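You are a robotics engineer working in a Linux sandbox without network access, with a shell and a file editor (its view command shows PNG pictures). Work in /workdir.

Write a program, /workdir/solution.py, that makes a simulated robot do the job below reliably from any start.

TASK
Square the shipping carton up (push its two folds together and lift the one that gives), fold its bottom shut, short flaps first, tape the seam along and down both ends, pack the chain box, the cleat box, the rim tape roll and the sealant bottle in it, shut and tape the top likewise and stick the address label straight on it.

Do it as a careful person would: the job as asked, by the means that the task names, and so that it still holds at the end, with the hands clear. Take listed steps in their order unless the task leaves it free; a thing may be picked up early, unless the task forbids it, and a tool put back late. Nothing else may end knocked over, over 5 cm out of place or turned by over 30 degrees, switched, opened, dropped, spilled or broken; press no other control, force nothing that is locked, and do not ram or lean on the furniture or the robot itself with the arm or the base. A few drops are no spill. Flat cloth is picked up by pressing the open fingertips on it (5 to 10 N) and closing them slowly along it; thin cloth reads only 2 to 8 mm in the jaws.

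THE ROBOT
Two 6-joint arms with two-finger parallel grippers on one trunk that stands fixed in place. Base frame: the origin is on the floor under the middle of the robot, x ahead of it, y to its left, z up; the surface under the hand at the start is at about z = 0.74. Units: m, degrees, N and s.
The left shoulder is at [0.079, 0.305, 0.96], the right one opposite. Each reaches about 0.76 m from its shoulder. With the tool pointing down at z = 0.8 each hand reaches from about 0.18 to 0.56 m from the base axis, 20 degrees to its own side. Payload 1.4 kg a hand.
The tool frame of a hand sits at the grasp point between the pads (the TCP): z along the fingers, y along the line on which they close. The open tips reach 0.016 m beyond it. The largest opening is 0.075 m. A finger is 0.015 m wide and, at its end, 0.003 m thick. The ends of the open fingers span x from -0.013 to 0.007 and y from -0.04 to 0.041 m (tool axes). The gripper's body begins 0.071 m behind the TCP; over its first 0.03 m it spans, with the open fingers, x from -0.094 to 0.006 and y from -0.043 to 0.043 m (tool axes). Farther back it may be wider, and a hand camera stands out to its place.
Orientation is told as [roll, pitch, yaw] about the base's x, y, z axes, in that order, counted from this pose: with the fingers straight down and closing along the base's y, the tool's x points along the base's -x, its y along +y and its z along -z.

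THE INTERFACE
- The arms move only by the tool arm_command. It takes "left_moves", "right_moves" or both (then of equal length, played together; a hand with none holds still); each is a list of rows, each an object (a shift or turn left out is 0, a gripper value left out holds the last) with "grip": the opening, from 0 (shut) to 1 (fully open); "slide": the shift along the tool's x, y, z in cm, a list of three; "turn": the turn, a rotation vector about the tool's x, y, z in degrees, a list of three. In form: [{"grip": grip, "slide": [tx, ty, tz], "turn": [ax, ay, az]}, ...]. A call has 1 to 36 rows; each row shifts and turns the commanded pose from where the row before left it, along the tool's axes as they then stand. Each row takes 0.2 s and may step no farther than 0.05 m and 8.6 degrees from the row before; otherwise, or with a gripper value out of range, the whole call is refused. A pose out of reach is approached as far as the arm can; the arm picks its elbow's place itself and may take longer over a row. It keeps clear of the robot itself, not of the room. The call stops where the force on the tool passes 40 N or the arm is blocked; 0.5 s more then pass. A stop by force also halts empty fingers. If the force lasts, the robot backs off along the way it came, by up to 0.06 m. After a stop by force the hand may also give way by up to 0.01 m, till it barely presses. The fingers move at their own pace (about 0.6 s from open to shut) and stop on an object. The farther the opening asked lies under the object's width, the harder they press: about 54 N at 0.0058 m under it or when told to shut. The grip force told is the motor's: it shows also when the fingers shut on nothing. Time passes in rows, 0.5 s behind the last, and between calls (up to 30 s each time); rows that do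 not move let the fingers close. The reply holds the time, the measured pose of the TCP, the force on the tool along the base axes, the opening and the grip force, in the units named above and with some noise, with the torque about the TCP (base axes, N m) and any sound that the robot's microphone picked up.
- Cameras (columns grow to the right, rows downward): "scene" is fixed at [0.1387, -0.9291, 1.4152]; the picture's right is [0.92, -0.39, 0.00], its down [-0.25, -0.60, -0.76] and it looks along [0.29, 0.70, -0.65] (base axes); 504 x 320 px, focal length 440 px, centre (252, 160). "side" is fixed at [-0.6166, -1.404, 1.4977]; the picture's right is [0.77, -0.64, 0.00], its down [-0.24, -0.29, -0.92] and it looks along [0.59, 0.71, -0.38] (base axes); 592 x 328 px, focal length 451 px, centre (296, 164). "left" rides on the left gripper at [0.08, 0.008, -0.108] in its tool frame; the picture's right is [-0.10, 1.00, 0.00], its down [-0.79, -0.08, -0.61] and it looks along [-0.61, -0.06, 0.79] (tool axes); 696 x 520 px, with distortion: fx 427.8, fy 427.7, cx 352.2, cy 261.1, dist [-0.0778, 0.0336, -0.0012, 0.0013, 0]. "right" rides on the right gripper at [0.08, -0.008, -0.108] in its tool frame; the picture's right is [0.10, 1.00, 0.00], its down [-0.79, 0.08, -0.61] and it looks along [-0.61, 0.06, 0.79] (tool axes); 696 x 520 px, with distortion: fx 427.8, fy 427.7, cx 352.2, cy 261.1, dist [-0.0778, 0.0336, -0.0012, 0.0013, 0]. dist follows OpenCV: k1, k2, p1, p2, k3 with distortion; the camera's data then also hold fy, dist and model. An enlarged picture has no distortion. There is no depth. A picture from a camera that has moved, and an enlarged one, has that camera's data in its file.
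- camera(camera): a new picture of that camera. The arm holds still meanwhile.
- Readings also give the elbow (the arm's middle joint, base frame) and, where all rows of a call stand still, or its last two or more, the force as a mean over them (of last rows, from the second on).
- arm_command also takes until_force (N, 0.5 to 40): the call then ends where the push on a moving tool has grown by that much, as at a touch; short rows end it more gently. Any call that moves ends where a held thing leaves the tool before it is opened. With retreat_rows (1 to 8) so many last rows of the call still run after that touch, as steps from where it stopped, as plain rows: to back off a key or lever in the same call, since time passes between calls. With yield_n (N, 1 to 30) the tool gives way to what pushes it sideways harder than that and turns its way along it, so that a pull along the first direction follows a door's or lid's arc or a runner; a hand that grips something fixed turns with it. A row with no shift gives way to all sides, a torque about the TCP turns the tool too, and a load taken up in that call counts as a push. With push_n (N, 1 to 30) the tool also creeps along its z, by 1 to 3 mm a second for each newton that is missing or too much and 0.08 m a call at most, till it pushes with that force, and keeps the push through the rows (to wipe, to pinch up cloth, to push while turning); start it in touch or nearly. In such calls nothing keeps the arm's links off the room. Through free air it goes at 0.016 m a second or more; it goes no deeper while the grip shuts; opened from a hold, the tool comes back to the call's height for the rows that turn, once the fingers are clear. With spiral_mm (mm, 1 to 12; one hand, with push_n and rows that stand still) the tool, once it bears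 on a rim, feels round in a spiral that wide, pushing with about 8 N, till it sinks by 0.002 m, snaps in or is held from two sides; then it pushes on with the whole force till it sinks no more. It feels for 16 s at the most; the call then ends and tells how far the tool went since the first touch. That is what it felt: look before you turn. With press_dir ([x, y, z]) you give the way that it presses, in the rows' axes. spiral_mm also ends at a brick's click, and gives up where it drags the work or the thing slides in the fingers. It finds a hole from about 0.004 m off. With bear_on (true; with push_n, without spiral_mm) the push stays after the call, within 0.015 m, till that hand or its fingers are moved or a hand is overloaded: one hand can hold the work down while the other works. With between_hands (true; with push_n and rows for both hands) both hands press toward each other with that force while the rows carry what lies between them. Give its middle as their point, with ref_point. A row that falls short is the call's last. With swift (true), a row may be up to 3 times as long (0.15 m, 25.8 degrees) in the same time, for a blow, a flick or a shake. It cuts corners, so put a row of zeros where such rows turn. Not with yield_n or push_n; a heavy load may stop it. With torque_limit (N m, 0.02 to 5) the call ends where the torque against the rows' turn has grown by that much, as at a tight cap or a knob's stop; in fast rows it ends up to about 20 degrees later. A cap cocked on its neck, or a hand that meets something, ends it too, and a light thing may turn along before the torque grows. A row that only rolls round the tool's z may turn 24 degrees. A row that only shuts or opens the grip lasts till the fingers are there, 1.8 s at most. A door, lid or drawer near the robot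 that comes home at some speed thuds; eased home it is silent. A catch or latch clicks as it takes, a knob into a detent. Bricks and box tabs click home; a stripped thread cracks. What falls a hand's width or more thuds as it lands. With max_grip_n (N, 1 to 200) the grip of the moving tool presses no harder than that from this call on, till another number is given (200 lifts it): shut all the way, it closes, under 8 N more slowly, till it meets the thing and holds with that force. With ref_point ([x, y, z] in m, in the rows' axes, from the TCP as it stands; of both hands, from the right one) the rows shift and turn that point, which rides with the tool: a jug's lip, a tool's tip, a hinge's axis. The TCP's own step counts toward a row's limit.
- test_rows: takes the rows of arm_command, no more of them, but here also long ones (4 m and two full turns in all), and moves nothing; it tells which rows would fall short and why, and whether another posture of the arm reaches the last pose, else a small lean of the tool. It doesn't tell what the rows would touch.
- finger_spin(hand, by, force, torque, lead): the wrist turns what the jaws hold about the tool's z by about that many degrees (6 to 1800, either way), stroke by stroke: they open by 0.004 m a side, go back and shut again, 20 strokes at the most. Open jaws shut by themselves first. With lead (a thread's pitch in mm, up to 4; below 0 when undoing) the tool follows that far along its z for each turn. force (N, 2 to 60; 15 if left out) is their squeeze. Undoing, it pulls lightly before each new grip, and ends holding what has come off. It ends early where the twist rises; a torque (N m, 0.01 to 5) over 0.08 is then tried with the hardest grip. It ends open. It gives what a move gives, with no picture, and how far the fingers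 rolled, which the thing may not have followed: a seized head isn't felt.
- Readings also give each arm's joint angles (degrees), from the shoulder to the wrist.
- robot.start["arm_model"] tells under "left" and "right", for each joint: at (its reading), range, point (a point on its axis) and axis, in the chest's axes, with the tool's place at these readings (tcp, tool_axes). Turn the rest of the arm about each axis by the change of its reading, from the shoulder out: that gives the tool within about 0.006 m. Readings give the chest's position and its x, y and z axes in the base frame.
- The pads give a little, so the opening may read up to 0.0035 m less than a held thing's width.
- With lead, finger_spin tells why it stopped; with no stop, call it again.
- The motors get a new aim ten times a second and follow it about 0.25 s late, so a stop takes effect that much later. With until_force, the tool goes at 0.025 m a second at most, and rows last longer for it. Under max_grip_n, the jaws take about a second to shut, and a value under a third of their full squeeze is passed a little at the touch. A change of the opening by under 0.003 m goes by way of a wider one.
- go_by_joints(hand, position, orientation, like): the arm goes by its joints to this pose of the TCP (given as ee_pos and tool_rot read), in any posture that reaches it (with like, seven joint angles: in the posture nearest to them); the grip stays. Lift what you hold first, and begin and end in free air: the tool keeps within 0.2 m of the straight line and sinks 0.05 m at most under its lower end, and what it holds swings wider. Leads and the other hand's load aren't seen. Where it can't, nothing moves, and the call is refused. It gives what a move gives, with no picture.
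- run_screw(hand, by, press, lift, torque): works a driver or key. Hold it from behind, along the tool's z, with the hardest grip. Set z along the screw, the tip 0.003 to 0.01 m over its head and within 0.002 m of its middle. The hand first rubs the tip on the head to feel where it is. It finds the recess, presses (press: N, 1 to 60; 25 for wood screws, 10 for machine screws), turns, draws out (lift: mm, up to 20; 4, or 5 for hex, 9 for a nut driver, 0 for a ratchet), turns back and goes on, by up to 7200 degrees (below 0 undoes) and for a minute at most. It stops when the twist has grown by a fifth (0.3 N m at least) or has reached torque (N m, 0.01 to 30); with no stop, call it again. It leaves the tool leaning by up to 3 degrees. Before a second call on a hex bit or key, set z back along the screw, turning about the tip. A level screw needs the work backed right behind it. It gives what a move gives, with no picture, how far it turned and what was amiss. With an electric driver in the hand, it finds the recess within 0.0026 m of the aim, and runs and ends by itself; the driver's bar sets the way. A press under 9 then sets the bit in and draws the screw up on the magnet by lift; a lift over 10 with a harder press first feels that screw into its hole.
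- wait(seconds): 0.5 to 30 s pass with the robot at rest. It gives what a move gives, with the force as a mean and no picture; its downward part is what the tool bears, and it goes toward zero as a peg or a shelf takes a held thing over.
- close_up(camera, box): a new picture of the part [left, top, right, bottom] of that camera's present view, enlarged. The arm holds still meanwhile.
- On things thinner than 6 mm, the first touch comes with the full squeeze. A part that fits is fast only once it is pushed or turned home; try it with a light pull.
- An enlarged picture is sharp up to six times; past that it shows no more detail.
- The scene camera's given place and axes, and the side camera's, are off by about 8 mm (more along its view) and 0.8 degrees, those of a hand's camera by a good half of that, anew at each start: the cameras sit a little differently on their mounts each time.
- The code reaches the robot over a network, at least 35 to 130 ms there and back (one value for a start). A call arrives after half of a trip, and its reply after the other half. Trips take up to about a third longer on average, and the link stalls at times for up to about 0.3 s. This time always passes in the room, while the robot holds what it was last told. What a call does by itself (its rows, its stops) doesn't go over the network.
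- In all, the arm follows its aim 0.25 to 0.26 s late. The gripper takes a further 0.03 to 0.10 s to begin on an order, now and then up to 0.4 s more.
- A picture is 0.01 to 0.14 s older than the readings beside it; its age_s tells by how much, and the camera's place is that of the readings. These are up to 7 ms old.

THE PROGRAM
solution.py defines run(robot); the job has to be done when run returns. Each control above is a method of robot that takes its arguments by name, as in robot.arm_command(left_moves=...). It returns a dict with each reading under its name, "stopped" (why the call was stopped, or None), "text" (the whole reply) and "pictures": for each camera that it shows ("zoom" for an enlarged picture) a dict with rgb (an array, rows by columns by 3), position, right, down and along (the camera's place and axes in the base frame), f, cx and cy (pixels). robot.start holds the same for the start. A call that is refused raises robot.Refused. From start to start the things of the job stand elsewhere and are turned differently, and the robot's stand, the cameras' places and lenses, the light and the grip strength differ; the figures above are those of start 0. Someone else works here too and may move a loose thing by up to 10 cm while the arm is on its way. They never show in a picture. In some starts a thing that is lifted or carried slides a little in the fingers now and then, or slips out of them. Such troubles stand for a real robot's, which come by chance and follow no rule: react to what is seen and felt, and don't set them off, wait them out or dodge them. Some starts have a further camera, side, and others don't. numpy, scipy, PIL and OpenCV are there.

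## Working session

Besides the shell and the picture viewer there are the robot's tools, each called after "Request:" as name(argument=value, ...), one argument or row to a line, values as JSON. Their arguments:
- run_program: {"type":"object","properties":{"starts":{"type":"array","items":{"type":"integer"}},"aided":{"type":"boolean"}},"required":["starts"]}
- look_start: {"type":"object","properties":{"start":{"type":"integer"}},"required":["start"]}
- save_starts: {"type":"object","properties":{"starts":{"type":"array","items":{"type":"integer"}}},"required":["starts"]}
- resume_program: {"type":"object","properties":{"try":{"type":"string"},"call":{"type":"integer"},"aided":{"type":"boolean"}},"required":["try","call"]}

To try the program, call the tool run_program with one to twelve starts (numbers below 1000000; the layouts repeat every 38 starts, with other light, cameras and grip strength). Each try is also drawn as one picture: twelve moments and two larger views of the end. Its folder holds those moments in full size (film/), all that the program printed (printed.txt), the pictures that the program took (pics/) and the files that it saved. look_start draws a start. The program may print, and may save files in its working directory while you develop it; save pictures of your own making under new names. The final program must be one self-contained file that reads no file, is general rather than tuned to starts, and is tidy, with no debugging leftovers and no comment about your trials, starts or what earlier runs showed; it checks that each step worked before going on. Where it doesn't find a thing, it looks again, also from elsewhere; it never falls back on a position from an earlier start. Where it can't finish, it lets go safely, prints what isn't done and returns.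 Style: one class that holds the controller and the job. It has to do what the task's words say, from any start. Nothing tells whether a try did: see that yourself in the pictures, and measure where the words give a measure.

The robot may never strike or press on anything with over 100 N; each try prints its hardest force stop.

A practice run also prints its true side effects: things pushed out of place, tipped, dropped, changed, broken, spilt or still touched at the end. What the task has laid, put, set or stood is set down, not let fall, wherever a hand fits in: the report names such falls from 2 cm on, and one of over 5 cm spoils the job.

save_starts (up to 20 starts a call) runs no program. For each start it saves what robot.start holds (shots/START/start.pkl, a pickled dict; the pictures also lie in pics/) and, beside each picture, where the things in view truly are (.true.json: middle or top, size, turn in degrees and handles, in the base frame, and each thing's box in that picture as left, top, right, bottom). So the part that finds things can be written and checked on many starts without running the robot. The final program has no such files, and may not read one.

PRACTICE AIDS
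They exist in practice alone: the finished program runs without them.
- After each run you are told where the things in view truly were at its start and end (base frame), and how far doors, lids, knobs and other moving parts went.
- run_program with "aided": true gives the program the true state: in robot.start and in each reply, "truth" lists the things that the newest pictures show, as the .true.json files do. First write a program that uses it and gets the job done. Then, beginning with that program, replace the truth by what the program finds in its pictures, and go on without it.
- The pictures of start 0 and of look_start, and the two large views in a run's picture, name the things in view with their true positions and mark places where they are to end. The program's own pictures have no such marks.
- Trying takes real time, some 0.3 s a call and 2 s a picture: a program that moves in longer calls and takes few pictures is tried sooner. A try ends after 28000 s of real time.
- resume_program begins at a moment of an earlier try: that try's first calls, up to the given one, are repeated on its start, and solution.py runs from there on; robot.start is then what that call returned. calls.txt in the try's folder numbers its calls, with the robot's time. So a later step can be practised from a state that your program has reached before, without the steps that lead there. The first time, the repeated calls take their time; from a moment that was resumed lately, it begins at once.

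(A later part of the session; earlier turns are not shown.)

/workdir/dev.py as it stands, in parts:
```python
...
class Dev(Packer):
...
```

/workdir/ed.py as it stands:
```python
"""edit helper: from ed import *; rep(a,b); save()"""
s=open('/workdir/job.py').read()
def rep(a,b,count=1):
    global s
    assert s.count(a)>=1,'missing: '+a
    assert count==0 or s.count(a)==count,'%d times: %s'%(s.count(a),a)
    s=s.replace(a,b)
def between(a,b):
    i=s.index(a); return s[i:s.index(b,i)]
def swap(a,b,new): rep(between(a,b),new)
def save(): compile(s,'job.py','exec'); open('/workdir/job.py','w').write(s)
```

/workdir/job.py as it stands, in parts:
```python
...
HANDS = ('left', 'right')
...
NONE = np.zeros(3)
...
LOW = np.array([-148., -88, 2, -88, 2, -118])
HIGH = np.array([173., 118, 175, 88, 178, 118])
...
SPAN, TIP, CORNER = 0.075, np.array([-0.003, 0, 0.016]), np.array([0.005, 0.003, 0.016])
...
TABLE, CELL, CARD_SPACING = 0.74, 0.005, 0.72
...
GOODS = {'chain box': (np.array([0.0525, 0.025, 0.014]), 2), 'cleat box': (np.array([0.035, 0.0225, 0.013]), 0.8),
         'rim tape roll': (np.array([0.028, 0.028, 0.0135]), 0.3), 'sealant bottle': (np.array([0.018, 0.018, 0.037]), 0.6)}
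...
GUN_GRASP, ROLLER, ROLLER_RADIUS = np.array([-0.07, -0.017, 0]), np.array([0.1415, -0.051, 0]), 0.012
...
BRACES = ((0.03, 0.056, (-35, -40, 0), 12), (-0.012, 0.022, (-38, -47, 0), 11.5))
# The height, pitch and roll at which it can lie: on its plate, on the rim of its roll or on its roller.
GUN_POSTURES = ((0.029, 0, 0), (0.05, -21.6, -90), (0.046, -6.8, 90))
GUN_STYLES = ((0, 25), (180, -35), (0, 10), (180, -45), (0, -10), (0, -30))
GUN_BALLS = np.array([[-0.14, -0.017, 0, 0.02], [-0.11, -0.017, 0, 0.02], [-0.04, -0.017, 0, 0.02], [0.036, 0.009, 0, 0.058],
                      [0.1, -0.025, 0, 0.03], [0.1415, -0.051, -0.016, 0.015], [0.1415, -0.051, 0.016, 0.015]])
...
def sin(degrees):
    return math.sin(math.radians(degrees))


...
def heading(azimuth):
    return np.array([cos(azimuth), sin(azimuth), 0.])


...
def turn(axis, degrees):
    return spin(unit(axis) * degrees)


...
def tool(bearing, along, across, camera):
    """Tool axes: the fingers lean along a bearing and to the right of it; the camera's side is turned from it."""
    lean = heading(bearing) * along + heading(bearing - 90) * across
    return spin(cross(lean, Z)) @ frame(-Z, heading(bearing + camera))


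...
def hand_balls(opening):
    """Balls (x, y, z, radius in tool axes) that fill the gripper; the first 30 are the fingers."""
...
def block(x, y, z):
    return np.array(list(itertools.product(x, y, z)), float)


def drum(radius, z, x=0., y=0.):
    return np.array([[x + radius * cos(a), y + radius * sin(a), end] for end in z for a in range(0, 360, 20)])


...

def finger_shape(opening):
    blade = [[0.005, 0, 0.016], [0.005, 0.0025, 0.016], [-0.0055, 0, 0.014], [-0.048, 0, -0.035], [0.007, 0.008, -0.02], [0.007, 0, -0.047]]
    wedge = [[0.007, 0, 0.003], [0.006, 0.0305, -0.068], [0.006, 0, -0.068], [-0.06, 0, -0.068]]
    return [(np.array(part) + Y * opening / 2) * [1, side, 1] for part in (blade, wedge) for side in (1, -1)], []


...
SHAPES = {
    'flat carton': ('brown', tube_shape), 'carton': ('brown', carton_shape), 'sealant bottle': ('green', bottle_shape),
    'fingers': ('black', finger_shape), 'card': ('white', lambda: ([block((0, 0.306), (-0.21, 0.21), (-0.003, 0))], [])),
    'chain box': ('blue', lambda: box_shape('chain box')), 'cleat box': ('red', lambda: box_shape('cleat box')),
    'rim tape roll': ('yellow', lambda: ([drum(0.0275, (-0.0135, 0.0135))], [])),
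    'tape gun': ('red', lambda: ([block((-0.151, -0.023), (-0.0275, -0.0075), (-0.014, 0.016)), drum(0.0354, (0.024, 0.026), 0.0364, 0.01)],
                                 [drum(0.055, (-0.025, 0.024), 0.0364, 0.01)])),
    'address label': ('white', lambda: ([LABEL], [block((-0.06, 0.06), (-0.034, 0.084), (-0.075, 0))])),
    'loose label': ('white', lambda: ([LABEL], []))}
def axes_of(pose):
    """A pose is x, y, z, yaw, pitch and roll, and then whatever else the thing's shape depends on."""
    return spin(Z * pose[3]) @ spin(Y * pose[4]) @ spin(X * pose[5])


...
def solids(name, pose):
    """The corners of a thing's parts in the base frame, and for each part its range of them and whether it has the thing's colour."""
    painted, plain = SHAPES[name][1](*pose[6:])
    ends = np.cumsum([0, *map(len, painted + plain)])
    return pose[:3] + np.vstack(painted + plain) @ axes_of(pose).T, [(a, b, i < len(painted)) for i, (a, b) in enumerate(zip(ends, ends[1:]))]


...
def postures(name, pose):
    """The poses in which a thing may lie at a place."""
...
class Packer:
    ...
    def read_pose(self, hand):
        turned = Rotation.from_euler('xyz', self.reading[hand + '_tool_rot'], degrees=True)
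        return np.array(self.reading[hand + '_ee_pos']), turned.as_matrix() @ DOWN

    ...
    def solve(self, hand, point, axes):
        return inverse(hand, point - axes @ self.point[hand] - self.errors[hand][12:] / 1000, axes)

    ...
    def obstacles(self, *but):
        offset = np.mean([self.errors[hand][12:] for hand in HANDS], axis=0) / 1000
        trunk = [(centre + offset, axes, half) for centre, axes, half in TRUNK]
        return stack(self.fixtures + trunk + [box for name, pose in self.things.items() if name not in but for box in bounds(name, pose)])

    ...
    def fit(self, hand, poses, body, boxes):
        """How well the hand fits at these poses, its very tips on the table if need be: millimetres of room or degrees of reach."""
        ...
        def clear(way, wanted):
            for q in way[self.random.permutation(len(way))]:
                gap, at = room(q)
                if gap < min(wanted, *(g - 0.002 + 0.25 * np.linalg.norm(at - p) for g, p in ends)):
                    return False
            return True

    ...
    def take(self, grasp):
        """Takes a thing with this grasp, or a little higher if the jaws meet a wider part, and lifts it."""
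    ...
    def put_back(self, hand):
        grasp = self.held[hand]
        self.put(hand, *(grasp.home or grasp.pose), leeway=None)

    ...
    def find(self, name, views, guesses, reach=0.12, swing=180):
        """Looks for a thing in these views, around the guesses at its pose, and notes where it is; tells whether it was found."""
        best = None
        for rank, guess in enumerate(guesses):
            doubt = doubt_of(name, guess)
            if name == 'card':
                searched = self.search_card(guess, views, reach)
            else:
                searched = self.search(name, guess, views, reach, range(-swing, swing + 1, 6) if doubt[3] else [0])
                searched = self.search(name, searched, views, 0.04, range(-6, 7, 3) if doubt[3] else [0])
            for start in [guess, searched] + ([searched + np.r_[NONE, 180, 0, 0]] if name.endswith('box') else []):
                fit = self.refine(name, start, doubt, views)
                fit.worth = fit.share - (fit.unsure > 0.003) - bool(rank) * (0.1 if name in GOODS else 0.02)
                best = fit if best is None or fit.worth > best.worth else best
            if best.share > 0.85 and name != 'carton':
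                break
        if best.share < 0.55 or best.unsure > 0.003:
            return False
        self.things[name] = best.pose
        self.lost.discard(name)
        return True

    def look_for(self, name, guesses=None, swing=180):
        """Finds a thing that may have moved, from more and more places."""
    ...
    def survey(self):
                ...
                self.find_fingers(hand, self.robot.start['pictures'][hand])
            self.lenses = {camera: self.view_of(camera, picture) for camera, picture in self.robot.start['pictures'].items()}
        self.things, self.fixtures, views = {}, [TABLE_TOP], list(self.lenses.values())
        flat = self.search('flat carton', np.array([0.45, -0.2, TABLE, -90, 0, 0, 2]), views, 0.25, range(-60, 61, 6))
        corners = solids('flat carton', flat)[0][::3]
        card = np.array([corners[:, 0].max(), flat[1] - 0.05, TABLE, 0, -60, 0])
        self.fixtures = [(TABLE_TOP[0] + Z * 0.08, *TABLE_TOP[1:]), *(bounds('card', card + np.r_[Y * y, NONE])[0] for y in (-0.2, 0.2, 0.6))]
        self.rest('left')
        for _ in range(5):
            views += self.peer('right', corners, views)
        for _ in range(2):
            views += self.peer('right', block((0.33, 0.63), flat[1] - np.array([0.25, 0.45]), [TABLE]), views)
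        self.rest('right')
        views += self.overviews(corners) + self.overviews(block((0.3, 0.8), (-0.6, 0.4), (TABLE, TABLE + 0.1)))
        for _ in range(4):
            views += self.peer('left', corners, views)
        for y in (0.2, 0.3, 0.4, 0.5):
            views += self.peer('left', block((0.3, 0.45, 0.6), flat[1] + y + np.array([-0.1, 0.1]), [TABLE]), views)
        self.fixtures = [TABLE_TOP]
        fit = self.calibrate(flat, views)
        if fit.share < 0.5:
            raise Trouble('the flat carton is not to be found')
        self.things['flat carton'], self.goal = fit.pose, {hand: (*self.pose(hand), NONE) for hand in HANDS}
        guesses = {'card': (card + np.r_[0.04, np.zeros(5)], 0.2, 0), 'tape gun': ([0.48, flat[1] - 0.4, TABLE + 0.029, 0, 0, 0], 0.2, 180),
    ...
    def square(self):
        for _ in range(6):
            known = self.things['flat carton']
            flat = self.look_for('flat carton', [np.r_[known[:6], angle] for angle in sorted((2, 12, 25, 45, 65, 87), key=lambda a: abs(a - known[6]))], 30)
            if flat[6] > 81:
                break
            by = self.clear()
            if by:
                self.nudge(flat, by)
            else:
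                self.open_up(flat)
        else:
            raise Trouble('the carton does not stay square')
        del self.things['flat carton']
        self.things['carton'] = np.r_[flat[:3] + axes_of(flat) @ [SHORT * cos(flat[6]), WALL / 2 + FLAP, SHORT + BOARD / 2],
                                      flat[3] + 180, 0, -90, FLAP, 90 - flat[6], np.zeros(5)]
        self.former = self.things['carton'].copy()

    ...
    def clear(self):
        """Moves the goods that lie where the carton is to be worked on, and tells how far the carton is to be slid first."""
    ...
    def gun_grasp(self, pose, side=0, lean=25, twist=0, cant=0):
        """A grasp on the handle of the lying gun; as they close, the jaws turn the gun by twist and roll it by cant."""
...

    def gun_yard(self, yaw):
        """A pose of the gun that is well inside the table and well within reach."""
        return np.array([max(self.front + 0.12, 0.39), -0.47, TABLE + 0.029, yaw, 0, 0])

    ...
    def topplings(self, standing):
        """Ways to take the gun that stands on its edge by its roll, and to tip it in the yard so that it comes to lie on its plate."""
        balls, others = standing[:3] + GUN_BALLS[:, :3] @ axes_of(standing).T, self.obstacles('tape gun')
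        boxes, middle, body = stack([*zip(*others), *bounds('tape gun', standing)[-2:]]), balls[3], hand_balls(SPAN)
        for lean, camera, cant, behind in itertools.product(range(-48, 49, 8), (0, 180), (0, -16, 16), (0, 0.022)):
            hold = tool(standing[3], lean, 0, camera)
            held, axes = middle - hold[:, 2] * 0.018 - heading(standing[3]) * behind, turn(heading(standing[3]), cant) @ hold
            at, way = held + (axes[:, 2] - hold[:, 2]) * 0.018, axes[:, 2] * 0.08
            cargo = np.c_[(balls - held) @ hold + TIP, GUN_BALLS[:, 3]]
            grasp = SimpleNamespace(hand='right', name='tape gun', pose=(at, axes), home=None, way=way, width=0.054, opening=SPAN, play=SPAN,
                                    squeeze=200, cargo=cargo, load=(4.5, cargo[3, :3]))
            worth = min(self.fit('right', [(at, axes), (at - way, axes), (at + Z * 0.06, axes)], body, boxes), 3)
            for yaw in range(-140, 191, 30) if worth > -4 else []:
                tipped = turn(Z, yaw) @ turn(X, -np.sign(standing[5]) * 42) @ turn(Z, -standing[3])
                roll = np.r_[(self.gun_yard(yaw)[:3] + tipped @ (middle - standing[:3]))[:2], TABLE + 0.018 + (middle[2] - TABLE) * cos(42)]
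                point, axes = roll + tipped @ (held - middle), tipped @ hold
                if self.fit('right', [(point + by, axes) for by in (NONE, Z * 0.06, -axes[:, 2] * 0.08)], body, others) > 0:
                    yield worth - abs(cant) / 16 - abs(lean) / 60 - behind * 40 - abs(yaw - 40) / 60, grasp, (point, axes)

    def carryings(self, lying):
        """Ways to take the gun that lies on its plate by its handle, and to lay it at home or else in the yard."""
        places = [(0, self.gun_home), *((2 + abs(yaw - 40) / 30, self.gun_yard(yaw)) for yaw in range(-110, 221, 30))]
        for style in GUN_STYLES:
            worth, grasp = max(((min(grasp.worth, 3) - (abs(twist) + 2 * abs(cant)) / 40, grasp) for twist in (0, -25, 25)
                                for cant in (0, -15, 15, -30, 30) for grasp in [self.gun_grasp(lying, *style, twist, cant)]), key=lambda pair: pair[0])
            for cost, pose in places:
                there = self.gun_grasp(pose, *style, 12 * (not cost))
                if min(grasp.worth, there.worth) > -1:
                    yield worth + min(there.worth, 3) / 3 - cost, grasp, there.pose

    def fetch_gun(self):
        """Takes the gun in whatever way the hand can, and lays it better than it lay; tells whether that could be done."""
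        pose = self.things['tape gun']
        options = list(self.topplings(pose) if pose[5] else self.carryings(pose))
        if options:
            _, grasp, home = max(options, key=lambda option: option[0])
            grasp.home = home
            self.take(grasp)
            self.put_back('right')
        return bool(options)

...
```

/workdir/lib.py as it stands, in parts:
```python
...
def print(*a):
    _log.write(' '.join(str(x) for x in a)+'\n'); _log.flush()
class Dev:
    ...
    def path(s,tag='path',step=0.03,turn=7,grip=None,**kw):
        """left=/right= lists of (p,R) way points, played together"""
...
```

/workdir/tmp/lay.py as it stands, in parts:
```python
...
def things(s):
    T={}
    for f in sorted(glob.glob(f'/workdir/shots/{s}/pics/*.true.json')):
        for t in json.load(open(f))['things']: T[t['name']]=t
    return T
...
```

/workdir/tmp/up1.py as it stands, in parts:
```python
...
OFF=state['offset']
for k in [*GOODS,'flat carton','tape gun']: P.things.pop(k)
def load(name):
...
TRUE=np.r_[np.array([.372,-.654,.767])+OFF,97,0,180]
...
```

View /workdir/tmp/m.png

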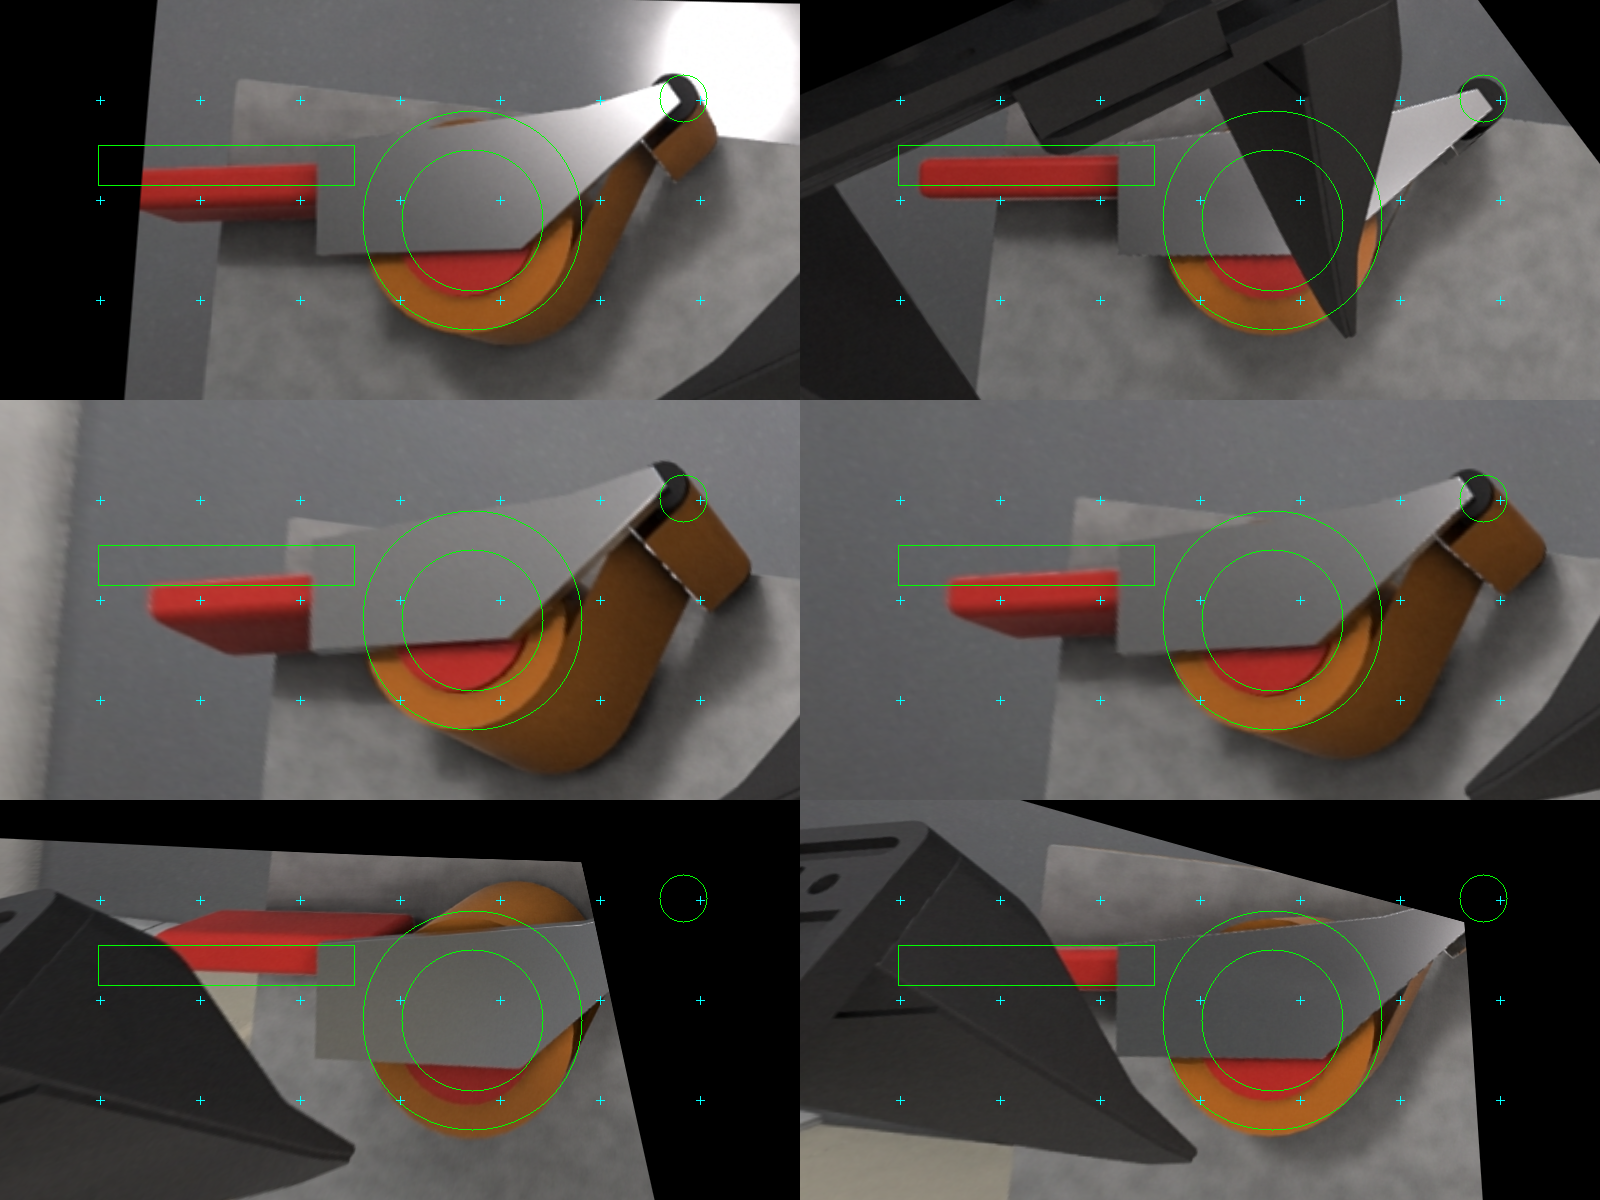

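```bash
cd /workdir && cat > e1.py <<'E'
from ed import *
rep("""# The height, pitch and roll at which it can lie: on its plate, on the rim of its roll or on its roller.
GUN_POSTURES = ((0.029, 0, 0), (0.05, -21.6, -90), (0.046, -6.8, 90))""",
"""# The height, pitch and roll at which it can lie: on its plate, on the rim of its roll, on its roller or upturned.
GUN_POSTURES = ((0.029, 0, 0), (0.05, -21.6, -90), (0.046, -6.8, 90), (0.027, 0, 180))""")
rep("""def finger_shape(""", """def gun_shape(upturned=False):
    \"\"\"The handle and the hub of the roll are red; upturned, the plate hides most of the hub.\"\"\"
    roll = drum(0.055, (-0.025, 0.024), 0.0364, 0.01)
    if not upturned:
        return [block((-0.151, -0.023), (-0.0275, -0.0075), (-0.014, 0.016)), drum(0.0354, (0.024, 0.026), 0.0364, 0.01)], [roll]
    hub = drum(0.0354, (-0.025, -0.024), 0.0364, 0.01)
    plate = np.array([[x, y, -0.028] for x, y in ((-0.041, -0.029), (-0.041, 0.027), (0.062, 0.027), (0.146, -0.047), (0.138, -0.056))])
    return [block((-0.151, -0.041), (-0.0275, -0.0075), (-0.014, 0.016)), hub[hub[:, 1] > 0.027]], [roll, plate]


def finger_shape(""")
rep("""    'rim tape roll': ('yellow', lambda: ([drum(0.0275, (-0.0135, 0.0135))], [])),
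    'tape gun': ('red', lambda: ([block((-0.151, -0.023), (-0.0275, -0.0075), (-0.014, 0.016)), drum(0.0354, (0.024, 0.026), 0.0364, 0.01)],
                                 [drum(0.055, (-0.025, 0.024), 0.0364, 0.01)])),
""","""    'rim tape roll': ('yellow', lambda: ([drum(0.0275, (-0.0135, 0.0135))], [])), 'tape gun': ('red', gun_shape),
""")
rep("""    painted, plain = SHAPES[name][1](*pose[6:])
    ends""","""    painted, plain = gun_shape(pose[5] == 180) if name == 'tape gun' else SHAPES[name][1](*pose[6:])
    ends""")
rep("""    def carryings(self, lying):""","""    def rollings(self, upturned):
        \"\"\"Ways to take the upturned gun by its handle, and to stand it on the rim of its roll in the yard.\"\"\"
        handle = upturned + np.r_[turn(Z, upturned[3]) @ [-0.01, -2 * GUN_GRASP[1], 0], NONE]
        body, others = hand_balls(SPAN), self.obstacles('tape gun')
        for style in GUN_STYLES:
            worth, grasp = self.handle_grasp(handle, style)
            hold = tool(*style, 0, 0) * [[1], [-1], [-1]]
            grasp.cargo = np.c_[(GUN_BALLS[:, :3] - GUN_GRASP + X * 0.01) @ hold, GUN_BALLS[:, 3]]
            for yaw, pitch, short in itertools.product(range(-160, 200, 20), (0, 10), (6, 14)) if grasp.worth > -1 else []:
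                standing = self.gun_yard(yaw) + [0, 0, GUN_POSTURES[1][0] - GUN_POSTURES[0][0], 0, *GUN_POSTURES[1][1:]]
                tipped = axes_of(np.r_[NONE, yaw, pitch, -90 - short])
                roll = np.r_[(standing[:3] + tipped @ GUN_BALLS[3, :3])[:2], TABLE + 0.056 + 0.025 * sin(short)]
                axes = tipped @ hold
                point = roll + tipped @ (GUN_GRASP - X * 0.01 - GUN_BALLS[3, :3]) + axes @ TIP
                room = self.fit('right', [(point + by, axes) for by in (NONE, Z * 0.06, -axes[:, 2] * 0.08)], body, others)
                if room > 0:
                    yield worth + min(room, 10) / 5 - (pitch + short) / 10, grasp, (point, axes), standing

    def carryings(self, lying):""")
rep("""            worth, grasp = max(((min(grasp.worth, 3) - (abs(twist) + 2 * abs(cant)) / 40, grasp) for twist in (0, -25, 25)
                                for cant in (0, -15, 15, -30, 30) for grasp in [self.gun_grasp(lying, *style, twist, cant)]), key=lambda pair: pair[0])
""","""            worth, grasp = self.handle_grasp(lying, style)
""")
rep("""    def gun_yard(self, yaw):""","""    def handle_grasp(self, pose, style):
        \"\"\"The best grasp in this style, and its worth; the less it has to turn the gun, the better.\"\"\"
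        return max(((min(grasp.worth, 3) - (abs(twist) + 2 * abs(cant)) / 40, grasp) for twist in (0, -25, 25)
                    for cant in (0, -15, 15, -30, 30) for grasp in [self.gun_grasp(pose, *style, twist, cant)]), key=lambda pair: pair[0])

    def gun_yard(self, yaw):""")
rep("""abs(yaw - 40) / 60, grasp, (point, axes)""","""abs(yaw - 40) / 60, grasp, (point, axes), self.gun_yard(yaw)""")
rep("""min(there.worth, 3) / 3 - cost, grasp, there.pose""","""min(there.worth, 3) / 3 - cost, grasp, there.pose, pose""")
rep("""        options = list(self.topplings(pose) if pose[5] else self.carryings(pose))
        if options:
            _, grasp, home = max(options, key=lambda option: option[0])
            grasp.home = home
            self.take(grasp)
            self.put_back('right')
""","""        options = list({0: self.carryings, 180: self.rollings}.get(pose[5], self.topplings)(pose))
        if options:
            _, grasp, grasp.home, laid = max(options, key=lambda option: option[0])
            self.take(grasp)
            self.put_back('right')
            self.things['tape gun'] = laid.copy()
""")
rep("""        for _ in range(4):
            off = self.look_for('tape gun')""","""        for _ in range(6):
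            off = self.look_for('tape gun')""")
rep("""        for _ in range(5):
            pose = self.look_for('tape gun')""","""        for _ in range(6):
            pose = self.look_for('tape gun')""")
save()
E
python3 e1.py && cat > tmp/up2.py <<'E'
from up1 import *
fs=sorted([f.split('/')[-1][:-4] for f in glob.glob('/workdir/runs/088_start247/pics/*.png')],key=lambda f:int(f.split('_')[0])); fs=[f for f in fs if int(f.split('_')[0])>930]
k=int(sys.argv[1]); names=fs[8*k:8*k+8]; V=[load(n) for n in names]
guess=np.array([.53,-.57,.769,60,0,0]); fits=[]
orig=P.refine
def refine(*a,**kw): f=orig(*a,**kw); fits.append(f); return f
P.refine=refine; out=[]
for attempt,n in enumerate((3,4,7,8)):
    fits.clear(); t=time.time(); ok=P.find('tape gun',V[:n],postures('tape gun',guess),0.12+.1*attempt,180); b=max(fits,key=lambda f:f.worth)
    out.append('%s %.2f/%d u%.1f r%.0f e%s %.0fs'%('OK' if ok else '--',b.share,b.visible,b.unsure*1000,b.pose[5],np.round((b.pose-TRUE)[[0,1,3]]*[1000,1000,1]).astype(int).tolist(),time.time()-t))
    if ok: out.append(str([(int(f.pose[5]),round(f.share,2)) for f in fits[1::2]])); break
print(k,' | '.join(out))
E
nproc; for k in 0 1 2 3 4 5 6 7 8; do ./py tmp/up2.py $k & done; wait
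```

```text
2
8 OK 0.63/57 u1.5 r180 e[7, 15, -3] 5s | [(0, np.float64(0.37)), (-90, np.float64(0.0)), (90, np.float64(0.06)), (180, np.float64(0.63))]
2 OK 0.70/20 u2.7 r90 e[-1, -22, -4] 5s | [(0, np.float64(0.39)), (-90, np.float64(0.0)), (90, np.float64(0.7)), (180, np.float64(0.45))]
6 -- 0.20/87 u2.9 r-90 e[62, 15, -122] 5s | -- 0.26/159 u4.0 r0 e[11, -87, -208] 7s | OK 0.58/125 u2.1 r180 e[-14, 13, -39] 7s | [(0, np.float64(0.27)), (-90, np.float64(0.2)), (90, np.float64(0.08)), (180, np.float64(0.58))]
4 -- 0.15/107 u3.9 r180 e[76, 105, -24] 5s | -- 0.21/136 u2.4 r-90 e[-33, -26, 123] 6s | -- 0.46/68 u2.3 r180 e[4, -8, 3] 7s | -- 0.49/104 u1.2 r180 e[4, -8, 3] 7s
1 -- 0.47/104 u3.3 r0 e[27, 2, 5] 5s | -- 0.30/148 u2.7 r0 e[-10, -92, -218] 6s | -- 0.51/90 u2.3 r180 e[13, -8, 13] 8s | -- 0.48/118 u1.0 r180 e[5, -7, 1] 7s
7 -- 0.04/26 u20.0 r180 e[77, 45, -6] 5s | -- 0.25/119 u3.6 r0 e[21, -1, -8] 7s | -- 0.45/99 u1.2 r180 e[4, 1, 0] 6s | -- 0.51/132 u1.2 r180 e[4, 1, 1] 7s
5 -- 0.13/190 u3.0 r0 e[57, 81, -42] 5s | -- 0.37/156 u2.7 r-90 e[-30, -42, 128] 6s | -- 0.26/258 u3.3 r0 e[19, -83, -207] 7s | OK 0.58/119 u1.2 r180 e[3, -9, -1] 8s | [(0, np.float64(0.26)), (-90, np.float64(0.25)), (90, np.float64(0.1)), (180, np.float64(0.58))]
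3 -- 0.31/59 u3.0 r-90 e[66, 34, -100] 5s | -- 0.42/106 u1.3 r0 e[10, -3, -23] 6s | -- 0.49/79 u1.0 r180 e[4, -6, 2] 7s | -- 0.51/101 u0.9 r180 e[4, -6, 2] 7s
0 -- 0.40/62 u2.7 r90 e[58, 84, -17] 5s | -- 0.54/100 u3.9 r0 e[-27, 29, -100] 7s | -- 0.45/62 u2.2 r180 e[-9, -6, -15] 8s | -- 0.53/105 u0.9 r180 e[4, -6, 2] 7s
```

```bash
cd /workdir && cat > tmp/up3.py <<'E'
from up1 import *
P.reading=start; P.things['carton']=np.array([.41,-.16,.74,-45,0,0,0.006,0,0,60,60,50,50.])
import pickle,glob
f=sorted(glob.glob('/workdir/runs/*/state14.pkl'))[-1]; P.things['carton']=pickle.load(open(f,'rb'))['things']['carton']; 
if sys.argv[1]=='0': print(f,P.things['carton'])
rng=np.random.default_rng(int(sys.argv[1]))
for pose in [TRUE]*(sys.argv[1]=='0')+[np.r_[rng.uniform(.36,.55),rng.uniform(-.68,-.42),.767,rng.uniform(-180,180),0,180] for _ in range(3)]:
    P.things['tape gun']=pose; t=time.time(); o=list(P.rollings(pose))
    if not o: print(pose[[0,1,3]],'none',[round(P.handle_grasp(pose,s)[1].worth) for s in GUN_STYLES]); continue
    w,g,(pt,ax),st=max(o,key=lambda o:o[0]); q,m=P.solve('right',pt,ax); P.things['tape gun']=st
    print(pose[[0,1,3]],len(o),'w%.1f'%w,'gw%.0f'%g.worth,'yaw',st[3],'pt',pt.round(3),'z',ax[:,2].round(2),'q',q.round(),'m%.0f'%m,'%.0fs'%(time.time()-t),'topple',len(list(P.topplings(st))))
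E
for k in 0 1 2 3; do ./py tmp/up3.py $k & done; wait
```

```text
[  0.3763  -0.6184 108.4588] none [-117, -101, 12, -145, 12, 39]
[  0.4706  -0.6555 -24.0743] 5 w2.7 gw53 yaw -20.0 pt [ 0.356 -0.432  0.825] z [ 0.81  0.55 -0.2 ] q [-57.  42. 121.  22.  11. -14.] m9 0s topple 113
[ 0.451  -0.6385 84.4478] none [-76, -63, 18, -90, 22, 12]
[  0.4097  -0.6024 113.1213] none [-130, -107, 1, -158, 19, 34]
[ 0.3775 -0.524  82.2818] none [6, -53, 4, -61, 30, 48]
[  0.3957  -0.6657 -81.011 ] 5 w2.7 gw57 yaw -20.0 pt [ 0.356 -0.432  0.825] z [ 0.81  0.55 -0.2 ] q [-57.  42. 121.  22.  11. -14.] m9 0s topple 113
[   0.4572   -0.4329 -128.1025] 3 w2.1 gw3 yaw -20.0 pt [ 0.356 -0.432  0.825] z [ 0.81  0.55 -0.2 ] q [-57.  42. 121.  22.  11. -14.] m9 0s topple 113
[  0.5402  -0.5989 -27.6025] 5 w2.7 gw57 yaw -20.0 pt [ 0.356 -0.432  0.825] z [ 0.81  0.55 -0.2 ] q [-57.  42. 121.  22.  11. -14.] m9 0s topple 113
[ 0.5173 -0.5736 17.8537] 5 w2.7 gw49 yaw -20.0 pt [ 0.356 -0.432  0.825] z [ 0.81  0.55 -0.2 ] q [-57.  42. 121.  22.  11. -14.] m9 0s topple 113
/workdir/runs/082_start222/state14.pkl [  0.4074  -0.1589   0.7403 133.729    0.       0.       0.      -3.3162  -0.0005  91.8     91.8     53.1249  52.226 ]
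[ 0.3659 -0.6526 97.    ] none [-106, -92, 13, -135, 6, 31]
[   0.481    -0.6099 -165.2495] none [-78, -73, 20, -101, 11, 11]
[  0.3631  -0.4685 148.592 ] none [-89, -100, 14, -111, 38, 47]
[ 0.4753 -0.4903 15.705 ] 5 w2.7 gw47 yaw -20.0 pt [ 0.356 -0.432  0.825] z [ 0.81  0.55 -0.2 ] q [-57.  42. 121.  22.  11. -14.] m9 0s topple 113
```

```bash
cd /workdir && cat > tmp/up4.py <<'E'
from up1 import *
P.reading=start; P.things['carton']=pickle.load(open('/workdir/runs/082_start222/state14.pkl','rb'))['things']['carton']
body, others = hand_balls(SPAN), P.obstacles('tape gun'); print(LOW,HIGH); print(list(range(-180,180,20)))
for shift in ((0,0),(.04,-.04),(.08,-.06),(.1,0)):
  print(shift)
  for style in GUN_STYLES:
    hold = tool(*style, 0, 0) * [[1], [-1], [-1]]; row=[]
    for yaw in range(-180,180,20):
        best=-999
        for pitch,short in ((0,14),(10,14),(10,6)):
                standing = P.gun_yard(yaw) + [*shift, GUN_POSTURES[1][0] - GUN_POSTURES[0][0], 0, *GUN_POSTURES[1][1:]]
                tipped = axes_of(np.r_[NONE, yaw, pitch, -90 - short])
                roll = np.r_[(standing[:3] + tipped @ GUN_BALLS[3, :3])[:2], TABLE + 0.056 + 0.025 * sin(short)]
                axes = tipped @ hold
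                point = roll + tipped @ (GUN_GRASP - X * 0.01 - GUN_BALLS[3, :3]) + axes @ TIP
                best=max(best,P.fit('right', [(point + by, axes) for by in (NONE, Z * 0.06, -axes[:, 2] * 0.08)], body, others))
        row.append(best)
    print('  %-10s'%str(style),' '.join('%4.0f'%r for r in row))
E
./py tmp/up4.py; sed -n '/^def inverse/,/^def hand_balls/p' job.py; sed -n '/^    def route/,/^    def take/p' job.py
```

```text
[-148.  -88.    2.  -88.    2. -118.] [173. 118. 175.  88. 178. 118.]
[-180, -160, -140, -120, -100, -80, -60, -40, -20, 0, 20, 40, 60, 80, 100, 120, 140, 160]
(0, 0)
  (0, 25)    -165  -81  -23  -16  -14  -92  -74  -84  -63  -74 -110 -165 -224 -265 -286 -287 -267 -227
  (180, -35) -133  -78 -111  -91  -53 -104  -58   12   11  -76 -115 -184 -234 -267 -279 -272 -244 -198
  (0, 10)     -97  -10  -14  -13  -72  -97  -81  -96  -63  -90 -131 -194 -239 -266 -274 -262 -229 -176
  (180, -45) -172 -103  -70  -84  -60  -85  -95    7    9  -62 -105 -164 -223 -265 -286 -288 -269 -230
  (0, -10)    -13   -4  -12  -77  -95  -60  -79  -59  -84 -111 -169 -216 -245 -254 -244 -215 -166  -90
  (0, -30)     -7  -50  -76  -90  -65  -74  -66  -82 -112 -149 -193 -221 -232 -225 -199 -155  -82  -13
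(0.04, -0.04)
  (0, 25)    -201  -98    0   -1   -3  -66  -53 -112  -70  -89 -144 -221 -281 -321 -341 -339 -316 -270
  (180, -35) -170  -91  -89  -58    5  -66    5   13   10  -99 -170 -240 -291 -322 -333 -323 -291 -240
  (0, 10)    -123    9   -1   -3  -60  -61  -62 -106  -73 -109 -186 -250 -296 -322 -327 -312 -275 -216
  (180, -45) -211 -128  -90  -99  -51  -63  -59   17   11  -71 -140 -219 -280 -321 -341 -340 -317 -274
  (0, -10)      9   -2    6  -64  -68    1  -75  -68 -109 -161 -225 -273 -300 -307 -294 -261 -207 -114
  (0, -30)     -8    5  -63  -69    1  -71  -68 -110 -146 -205 -249 -276 -286 -276 -246 -197 -107   10
(0.08, -0.06)
  (0, 25)    -240 -129   14    2    5  -53    7  -87  -80 -105 -181 -261 -323 -365 -386 -384 -360 -313
  (180, -35) -209 -113 -104   -5   10  -53   14   16   11 -118 -209 -281 -334 -366 -378 -367 -335 -282
  (0, 10)    -157   12   -3   19  -50    0  -53 -103  -81 -140 -224 -292 -339 -366 -372 -356 -318 -256
  (180, -45) -251 -165 -102  -79  -13  -52    1   25   11  -84 -177 -259 -322 -365 -386 -385 -361 -316
  (0, -10)     11   -3   12  -54  -56    7  -63  -75 -121 -201 -267 -316 -345 -352 -339 -305 -248 -146
  (0, -30)     14   12  -54  -57    9  -79  -76 -114 -186 -247 -292 -320 -330 -320 -290 -239 -138   11
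(0.1, 0)
  (0, 25)    -265 -172    3  -13  -18    0  -52  -51 -108  -81 -143 -228 -296 -346 -374 -381 -365 -327
  (180, -35) -233 -147 -107  -69   -5  -52    3   23   11  -87 -173 -251 -311 -351 -370 -367 -343 -298
  (0, 10)    -195   -2  -11  -11  -14  -55    6  -97  -67 -107 -189 -264 -318 -352 -366 -358 -329 -276
  (180, -45) -272 -194  -93 -109  -21  -19  -56   15   13  -51 -137 -226 -295 -345 -374 -381 -366 -329
  (0, -10)      7  -14   -9  -17  -59    6  -94  -81 -106 -167 -238 -294 -331 -345 -340 -314 -266 -188
  (0, -30)    -15  -13  -50  -59    0  -67  -80 -107 -155 -220 -271 -306 -323 -320 -297 -254 -181    8
def inverse(hand, tcp, axes):
    """Joint angles for a pose of the TCP, and how many degrees they keep from their limits."""
    side = SIDE[hand]
    x, z = axes[:, 0], axes[:, 2]
    yaw = tcp - ASIDE * x - PALM * z - [0.06, 0.3 * side, 0.96]
    out = unit([yaw[0], yaw[1], 0])
    across = np.array([-out[1], out[0], 0])
    wrist = unit(z - across * (z @ across))
    pitch = yaw - WRIST * wrist
    ahead, up = pitch @ out - 0.02, pitch[2]
    span = math.hypot(ahead, up)
    bend = math.degrees(math.acos(min(max((span ** 2 - UPPER ** 2 - FORE ** 2) / (2 * UPPER * FORE), -1), 1)))
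    lean = azimuth([up, ahead]) - azimuth([UPPER + FORE * cos(bend), FORE * sin(bend)])
    axis = cross(across, wrist)
    q = np.array([-side * azimuth(out), lean, bend + CRANK, wrap(azimuth([wrist[2], wrist @ out]) - lean - bend - CRANK),
                  90 + side * azimuth([z @ wrist, z @ across]), -side * azimuth([axis @ x, cross(axis, x) @ z])])
    return q, min(*(q - LOW), *(HIGH - q), bend - 21 - 1000 * max(span - UPPER - FORE, 0))


def hand_balls(opening):
    def route(self, hand, end):
        """Joint angles along a way from the hand's goal to the joint angles end that keeps clear of everything."""
        def room(q):
            return self.room(hand, q, body, boxes, other), forward(hand, q)[2]

        def clear(way, wanted):
            for q in way[self.random.permutation(len(way))]:
                gap, at = room(q)
                if gap < min(wanted, *(g - 0.002 + 0.25 * np.linalg.norm(at - p) for g, p in ends)):
                    return False
            return True

        def through(knots):
            return np.vstack([np.linspace(a, b, 2 + int(np.abs((b - a) * SWAY).max() / 1.5))[1:] for a, b in zip(knots, knots[1:])])

        body, boxes, other = self.body(hand), self.obstacles(), self.other_arm(hand)
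        start = self.solve(hand, *self.goal[hand][:2])[0]
        ends = [room(start), room(end)]
        for wanted in (0.03, 0.015, 0.005):
            best, shortest = None, np.inf
            for attempt in range(1500):
                stops = [[], [0.5], [0.1, 0.9], [0.05, 0.5, 0.95]][attempt and 1 + attempt % 3]
                spread = min(0.03 * attempt + 2, 25) / SWAY
                knots = [start, *(np.clip(start + (end - start) * a + self.random.normal(0, spread * min(a, 1 - a) ** 0.5),
                                          LOW + [8, 8, 30, 8, 12, 8], HIGH - [8, 8, 8, 8, 12, 8]) for a in stops), end]
                length = np.linalg.norm(np.diff(knots, axis=0) * SWAY, axis=1).sum()
                if length < shortest and clear(through(knots), wanted):
                    best, shortest, found = through(knots), length, attempt
                if best is not None and (found == 0 or attempt > found + 150):
                    break
            if best is not None:
                return best
        raise Trouble(f'the {hand} arm finds no clear way')

    def travel(self, hand, point, axes, grip=None):
        """Goes through free air to this pose; the jaws close before the way, or open after it."""
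        end, margin = self.solve(hand, np.asarray(point, float), axes)
        if margin < -3:
            raise Trouble(f'the {hand} arm cannot reach far enough')
        wider = 0 if grip is None else grip * SPAN - self.opening(hand)
        if wider < -0.002:
            self.grip(hand, grip)
        self.move({hand: [self.place(hand, q) for q in self.route(hand, end)[::-2][::-1]]}, step=0.045, swing=8)
        at, turned = self.pose(hand)
        if hand in self.adrift or np.linalg.norm(at - point) > 0.016 or np.linalg.norm(turn_between(turned, axes)) > 2.2:
            tcp, axes = self.sent[hand]
            self.act('go_by_joints', hand=hand, position=tcp.tolist(),
                     orientation=Rotation.from_matrix(axes @ DOWN).as_euler('xyz', degrees=True).tolist())
            self.adrift.discard(hand)
        if wider > 0.002:
            self.grip(hand, grip)

    def rest(self, hand):
        """Takes the hand off to its side, out of the other's way and out of the cameras' sight."""
        self.work_with(hand, TIP)
        point = np.array([0.05, 0.58 * SIDE[hand], 0.98])
        if hand in self.adrift or np.linalg.norm(self.goal[hand][0] - point) > 0.01:
            self.travel(hand, point, tool(90 * SIDE[hand], 0, 0, 180))

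    def take(self, grasp):
```

```bash
cd /workdir && cat > e1.py <<'E'
from ed import *
swap("    def rollings(self, upturned):","    def carryings(self, lying):",'''    def rollings(self, upturned):
        """Ways to take the upturned gun by its handle, behind the plate, and to stand it on the rim of its roll beyond the yard."""
        held, body, others = GUN_GRASP - X * 0.01, hand_balls(SPAN), self.obstacles('tape gun')
        handle = upturned + np.r_[axes_of(upturned) @ held - turn(Z, upturned[3]) @ GUN_GRASP, NONE]
        for style in GUN_STYLES:
            (worth, grasp), hold = self.handle_grasp(handle, style), turn(X, 180) @ tool(*style, 0, 0)
            grasp.cargo = np.c_[(GUN_BALLS[:, :3] - held) @ hold, GUN_BALLS[:, 3]]
            for out, yaw, pitch, short in itertools.product((0.05, 0.1), range(-180, 180, 10), (0, 10), (6, 14)) if grasp.worth > -1 else []:
                standing = postures('tape gun', self.gun_yard(yaw) + np.r_[heading(-40) * out, NONE])[1]
                tipped = axes_of(np.r_[NONE, yaw, pitch, standing[5] - short])
                roll, axes = np.r_[(standing[:3] + tipped @ GUN_BALLS[3, :3])[:2], TABLE + 0.056 + 0.025 * sin(short)], tipped @ hold
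                point = roll + tipped @ (held - GUN_BALLS[3, :3]) + axes @ TIP
                room = self.fit('right', [(point + by, axes) for by in (NONE, Z * 0.06, -axes[:, 2] * 0.08)], body, others)
                if room > 0 and self.fit('right', [(point + Z * 0.04, axes)], np.vstack([body, grasp.cargo]), others) > 0:
                    yield worth + min(room, 15) / 5 - (pitch + short) / 10 - out * 10, grasp, (point, axes), standing

''')
rep("""        if best.share < 0.55 or best.unsure > 0.003:
            return False
        self.things[name] = best.pose
        self.lost.discard(name)
        return True
""","""        found = best.share >= 0.55 and best.unsure <= 0.003
        if found or name in self.lost and best.share > 0.4:
            self.things[name] = best.pose
        if found:
            self.lost.discard(name)
        return found
""")
rep('''        """Looks for a thing in these views, around the guesses at its pose, and notes where it is; tells whether it was found."""''',
'''        """Looks for a thing in these views, around the guesses at its pose, and notes where it is; tells whether it was found.
        Of a lost thing, the likeliest pose is noted even so, for the next search to start from."""''')
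save()
E
python3 e1.py; sed -n '/^    def rollings/,/^    def take_gun/p' job.py | tail -32; for k in 0 1 2 3; do ./py tmp/up3.py $k & done; wait
```

```text
            grasp.cargo = np.c_[(GUN_BALLS[:, :3] - held) @ hold, GUN_BALLS[:, 3]]
            for out, yaw, pitch, short in itertools.product((0.05, 0.1), range(-180, 180, 10), (0, 10), (6, 14)) if grasp.worth > -1 else []:
                standing = postures('tape gun', self.gun_yard(yaw) + np.r_[heading(-40) * out, NONE])[1]
                tipped = axes_of(np.r_[NONE, yaw, pitch, standing[5] - short])
                roll, axes = np.r_[(standing[:3] + tipped @ GUN_BALLS[3, :3])[:2], TABLE + 0.056 + 0.025 * sin(short)], tipped @ hold
                point = roll + tipped @ (held - GUN_BALLS[3, :3]) + axes @ TIP
                room = self.fit('right', [(point + by, axes) for by in (NONE, Z * 0.06, -axes[:, 2] * 0.08)], body, others)
                if room > 0 and self.fit('right', [(point + Z * 0.04, axes)], np.vstack([body, grasp.cargo]), others) > 0:
                    yield worth + min(room, 15) / 5 - (pitch + short) / 10 - out * 10, grasp, (point, axes), standing

    def carryings(self, lying):
        """Ways to take the gun that lies on its plate by its handle, and to lay it at home or else in the yard."""
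        places = [(0, self.gun_home), *((2 + abs(yaw - 40) / 30, self.gun_yard(yaw)) for yaw in range(-110, 221, 30))]
        for style in GUN_STYLES:
            worth, grasp = self.handle_grasp(lying, style)
            for cost, pose in places:
                there = self.gun_grasp(pose, *style, 12 * (not cost))
                if min(grasp.worth, there.worth) > -1:
                    yield worth + min(there.worth, 3) / 3 - cost, grasp, there.pose, pose

    def fetch_gun(self):
        """Takes the gun in whatever way the hand can, and lays it better than it lay; tells whether that could be done."""
        pose = self.things['tape gun']
        options = list({0: self.carryings, 180: self.rollings}.get(pose[5], self.topplings)(pose))
        if options:
            _, grasp, grasp.home, laid = max(options, key=lambda option: option[0])
            self.take(grasp)
            self.put_back('right')
            self.things['tape gun'] = laid.copy()
        return bool(options)

    def take_gun(self):
[  0.3763  -0.6184 108.4588] 58 w3.6 gw42 yaw -180.0 pt [ 0.582 -0.55   0.824] z [ 0.5  -0.84 -0.21] q [ -9.  61.  96. -48. 138. -69.] m40 1s topple 51
[  0.4706  -0.6555 -24.0743] 45 w3.1 gw40 yaw -40.0 pt [ 0.413 -0.452  0.843] z [ 0.95  0.1  -0.29] q [-49.  35. 149. -66.  39.  65.] m22 1s topple 113
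[ 0.451  -0.6385 84.4478] 58 w3.6 gw11 yaw -180.0 pt [ 0.582 -0.55   0.824] z [ 0.5  -0.84 -0.21] q [ -9.  61.  96. -48. 138. -69.] m40 1s topple 51
[  0.4097  -0.6024 113.1213] 44 w3.6 gw36 yaw -180.0 pt [ 0.582 -0.55   0.824] z [ 0.5  -0.84 -0.21] q [ -9.  61.  96. -48. 138. -69.] m40 1s topple 51
[ 0.3775 -0.524  82.2818] 70 w3.6 gw53 yaw -180.0 pt [ 0.582 -0.55   0.824] z [ 0.5  -0.84 -0.21] q [ -9.  61.  96. -48. 138. -69.] m40 1s topple 51
[  0.3957  -0.6657 -81.011 ] 71 w3.1 gw48 yaw -40.0 pt [ 0.413 -0.452  0.843] z [ 0.95  0.1  -0.29] q [-49.  35. 149. -66.  39.  65.] m22 1s topple 113
[   0.4572   -0.4329 -128.1025] 94 w3.6 gw39 yaw -180.0 pt [ 0.582 -0.55   0.824] z [ 0.5  -0.84 -0.21] q [ -9.  61.  96. -48. 138. -69.] m40 1s topple 51
[  0.5402  -0.5989 -27.6025] 45 w3.1 gw42 yaw -40.0 pt [ 0.413 -0.452  0.843] z [ 0.95  0.1  -0.29] q [-49.  35. 149. -66.  39.  65.] m22 1s topple 113
[ 0.5173 -0.5736 17.8537] 91 w3.1 gw42 yaw -40.0 pt [ 0.413 -0.452  0.843] z [ 0.95  0.1  -0.29] q [-49.  35. 149. -66.  39.  65.] m22 1s topple 113
/workdir/runs/082_start222/state14.pkl [  0.4074  -0.1589   0.7403 133.729    0.       0.       0.      -3.3162  -0.0005  91.8     91.8     53.1249  52.226 ]
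[ 0.3659 -0.6526 97.    ] 58 w3.6 gw35 yaw -180.0 pt [ 0.582 -0.55   0.824] z [ 0.5  -0.84 -0.21] q [ -9.  61.  96. -48. 138. -69.] m40 1s topple 51
[   0.481    -0.6099 -165.2495] 58 w2.9 gw20 yaw -180.0 pt [ 0.582 -0.55   0.824] z [ 0.5  -0.84 -0.21] q [ -9.  61.  96. -48. 138. -69.] m40 1s topple 51
[  0.3631  -0.4685 148.592 ] 58 w3.6 gw49 yaw -180.0 pt [ 0.582 -0.55   0.824] z [ 0.5  -0.84 -0.21] q [ -9.  61.  96. -48. 138. -69.] m40 1s topple 51
[ 0.4753 -0.4903 15.705 ] 91 w3.1 gw40 yaw -40.0 pt [ 0.413 -0.452  0.843] z [ 0.95  0.1  -0.29] q [-49.  35. 149. -66.  39.  65.] m22 1s topple 113
```

```bash
cd /workdir && cat > e1.py <<'E'
from ed import *
rep("""            _, grasp, grasp.home, laid = max(options, key=lambda option: option[0])
""","""            _, grasp, home, laid = max(options, key=lambda option: option[0])
            grasp.home = home
""")
save()
E
python3 e1.py; cat > solution.py <<'E'
import sys; sys.path.insert(0,'/workdir')
from dev import *
def run(robot):
    d=Dev(robot,resume=('090_start247',1,14),tries=5,last=14)
    for k in [*GOODS,'flat carton']: d.things.pop(k)
    d.things['carton']=pickle.load(open('/workdir/runs/082_start222/state14.pkl','rb'))['things']['carton']; d.former=d.things['carton'].copy()
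    d.things['tape gun']=np.array([.53,-.57,.769,60,0,0]); d.lost={'tape gun'}; d.reading=robot.start
    d.sent={h:d.read_pose(h) for h in HANDS}; d.goal={h:(*d.pose(h),NONE) for h in HANDS}
    d.run()
E
```

```text
(no output)
```

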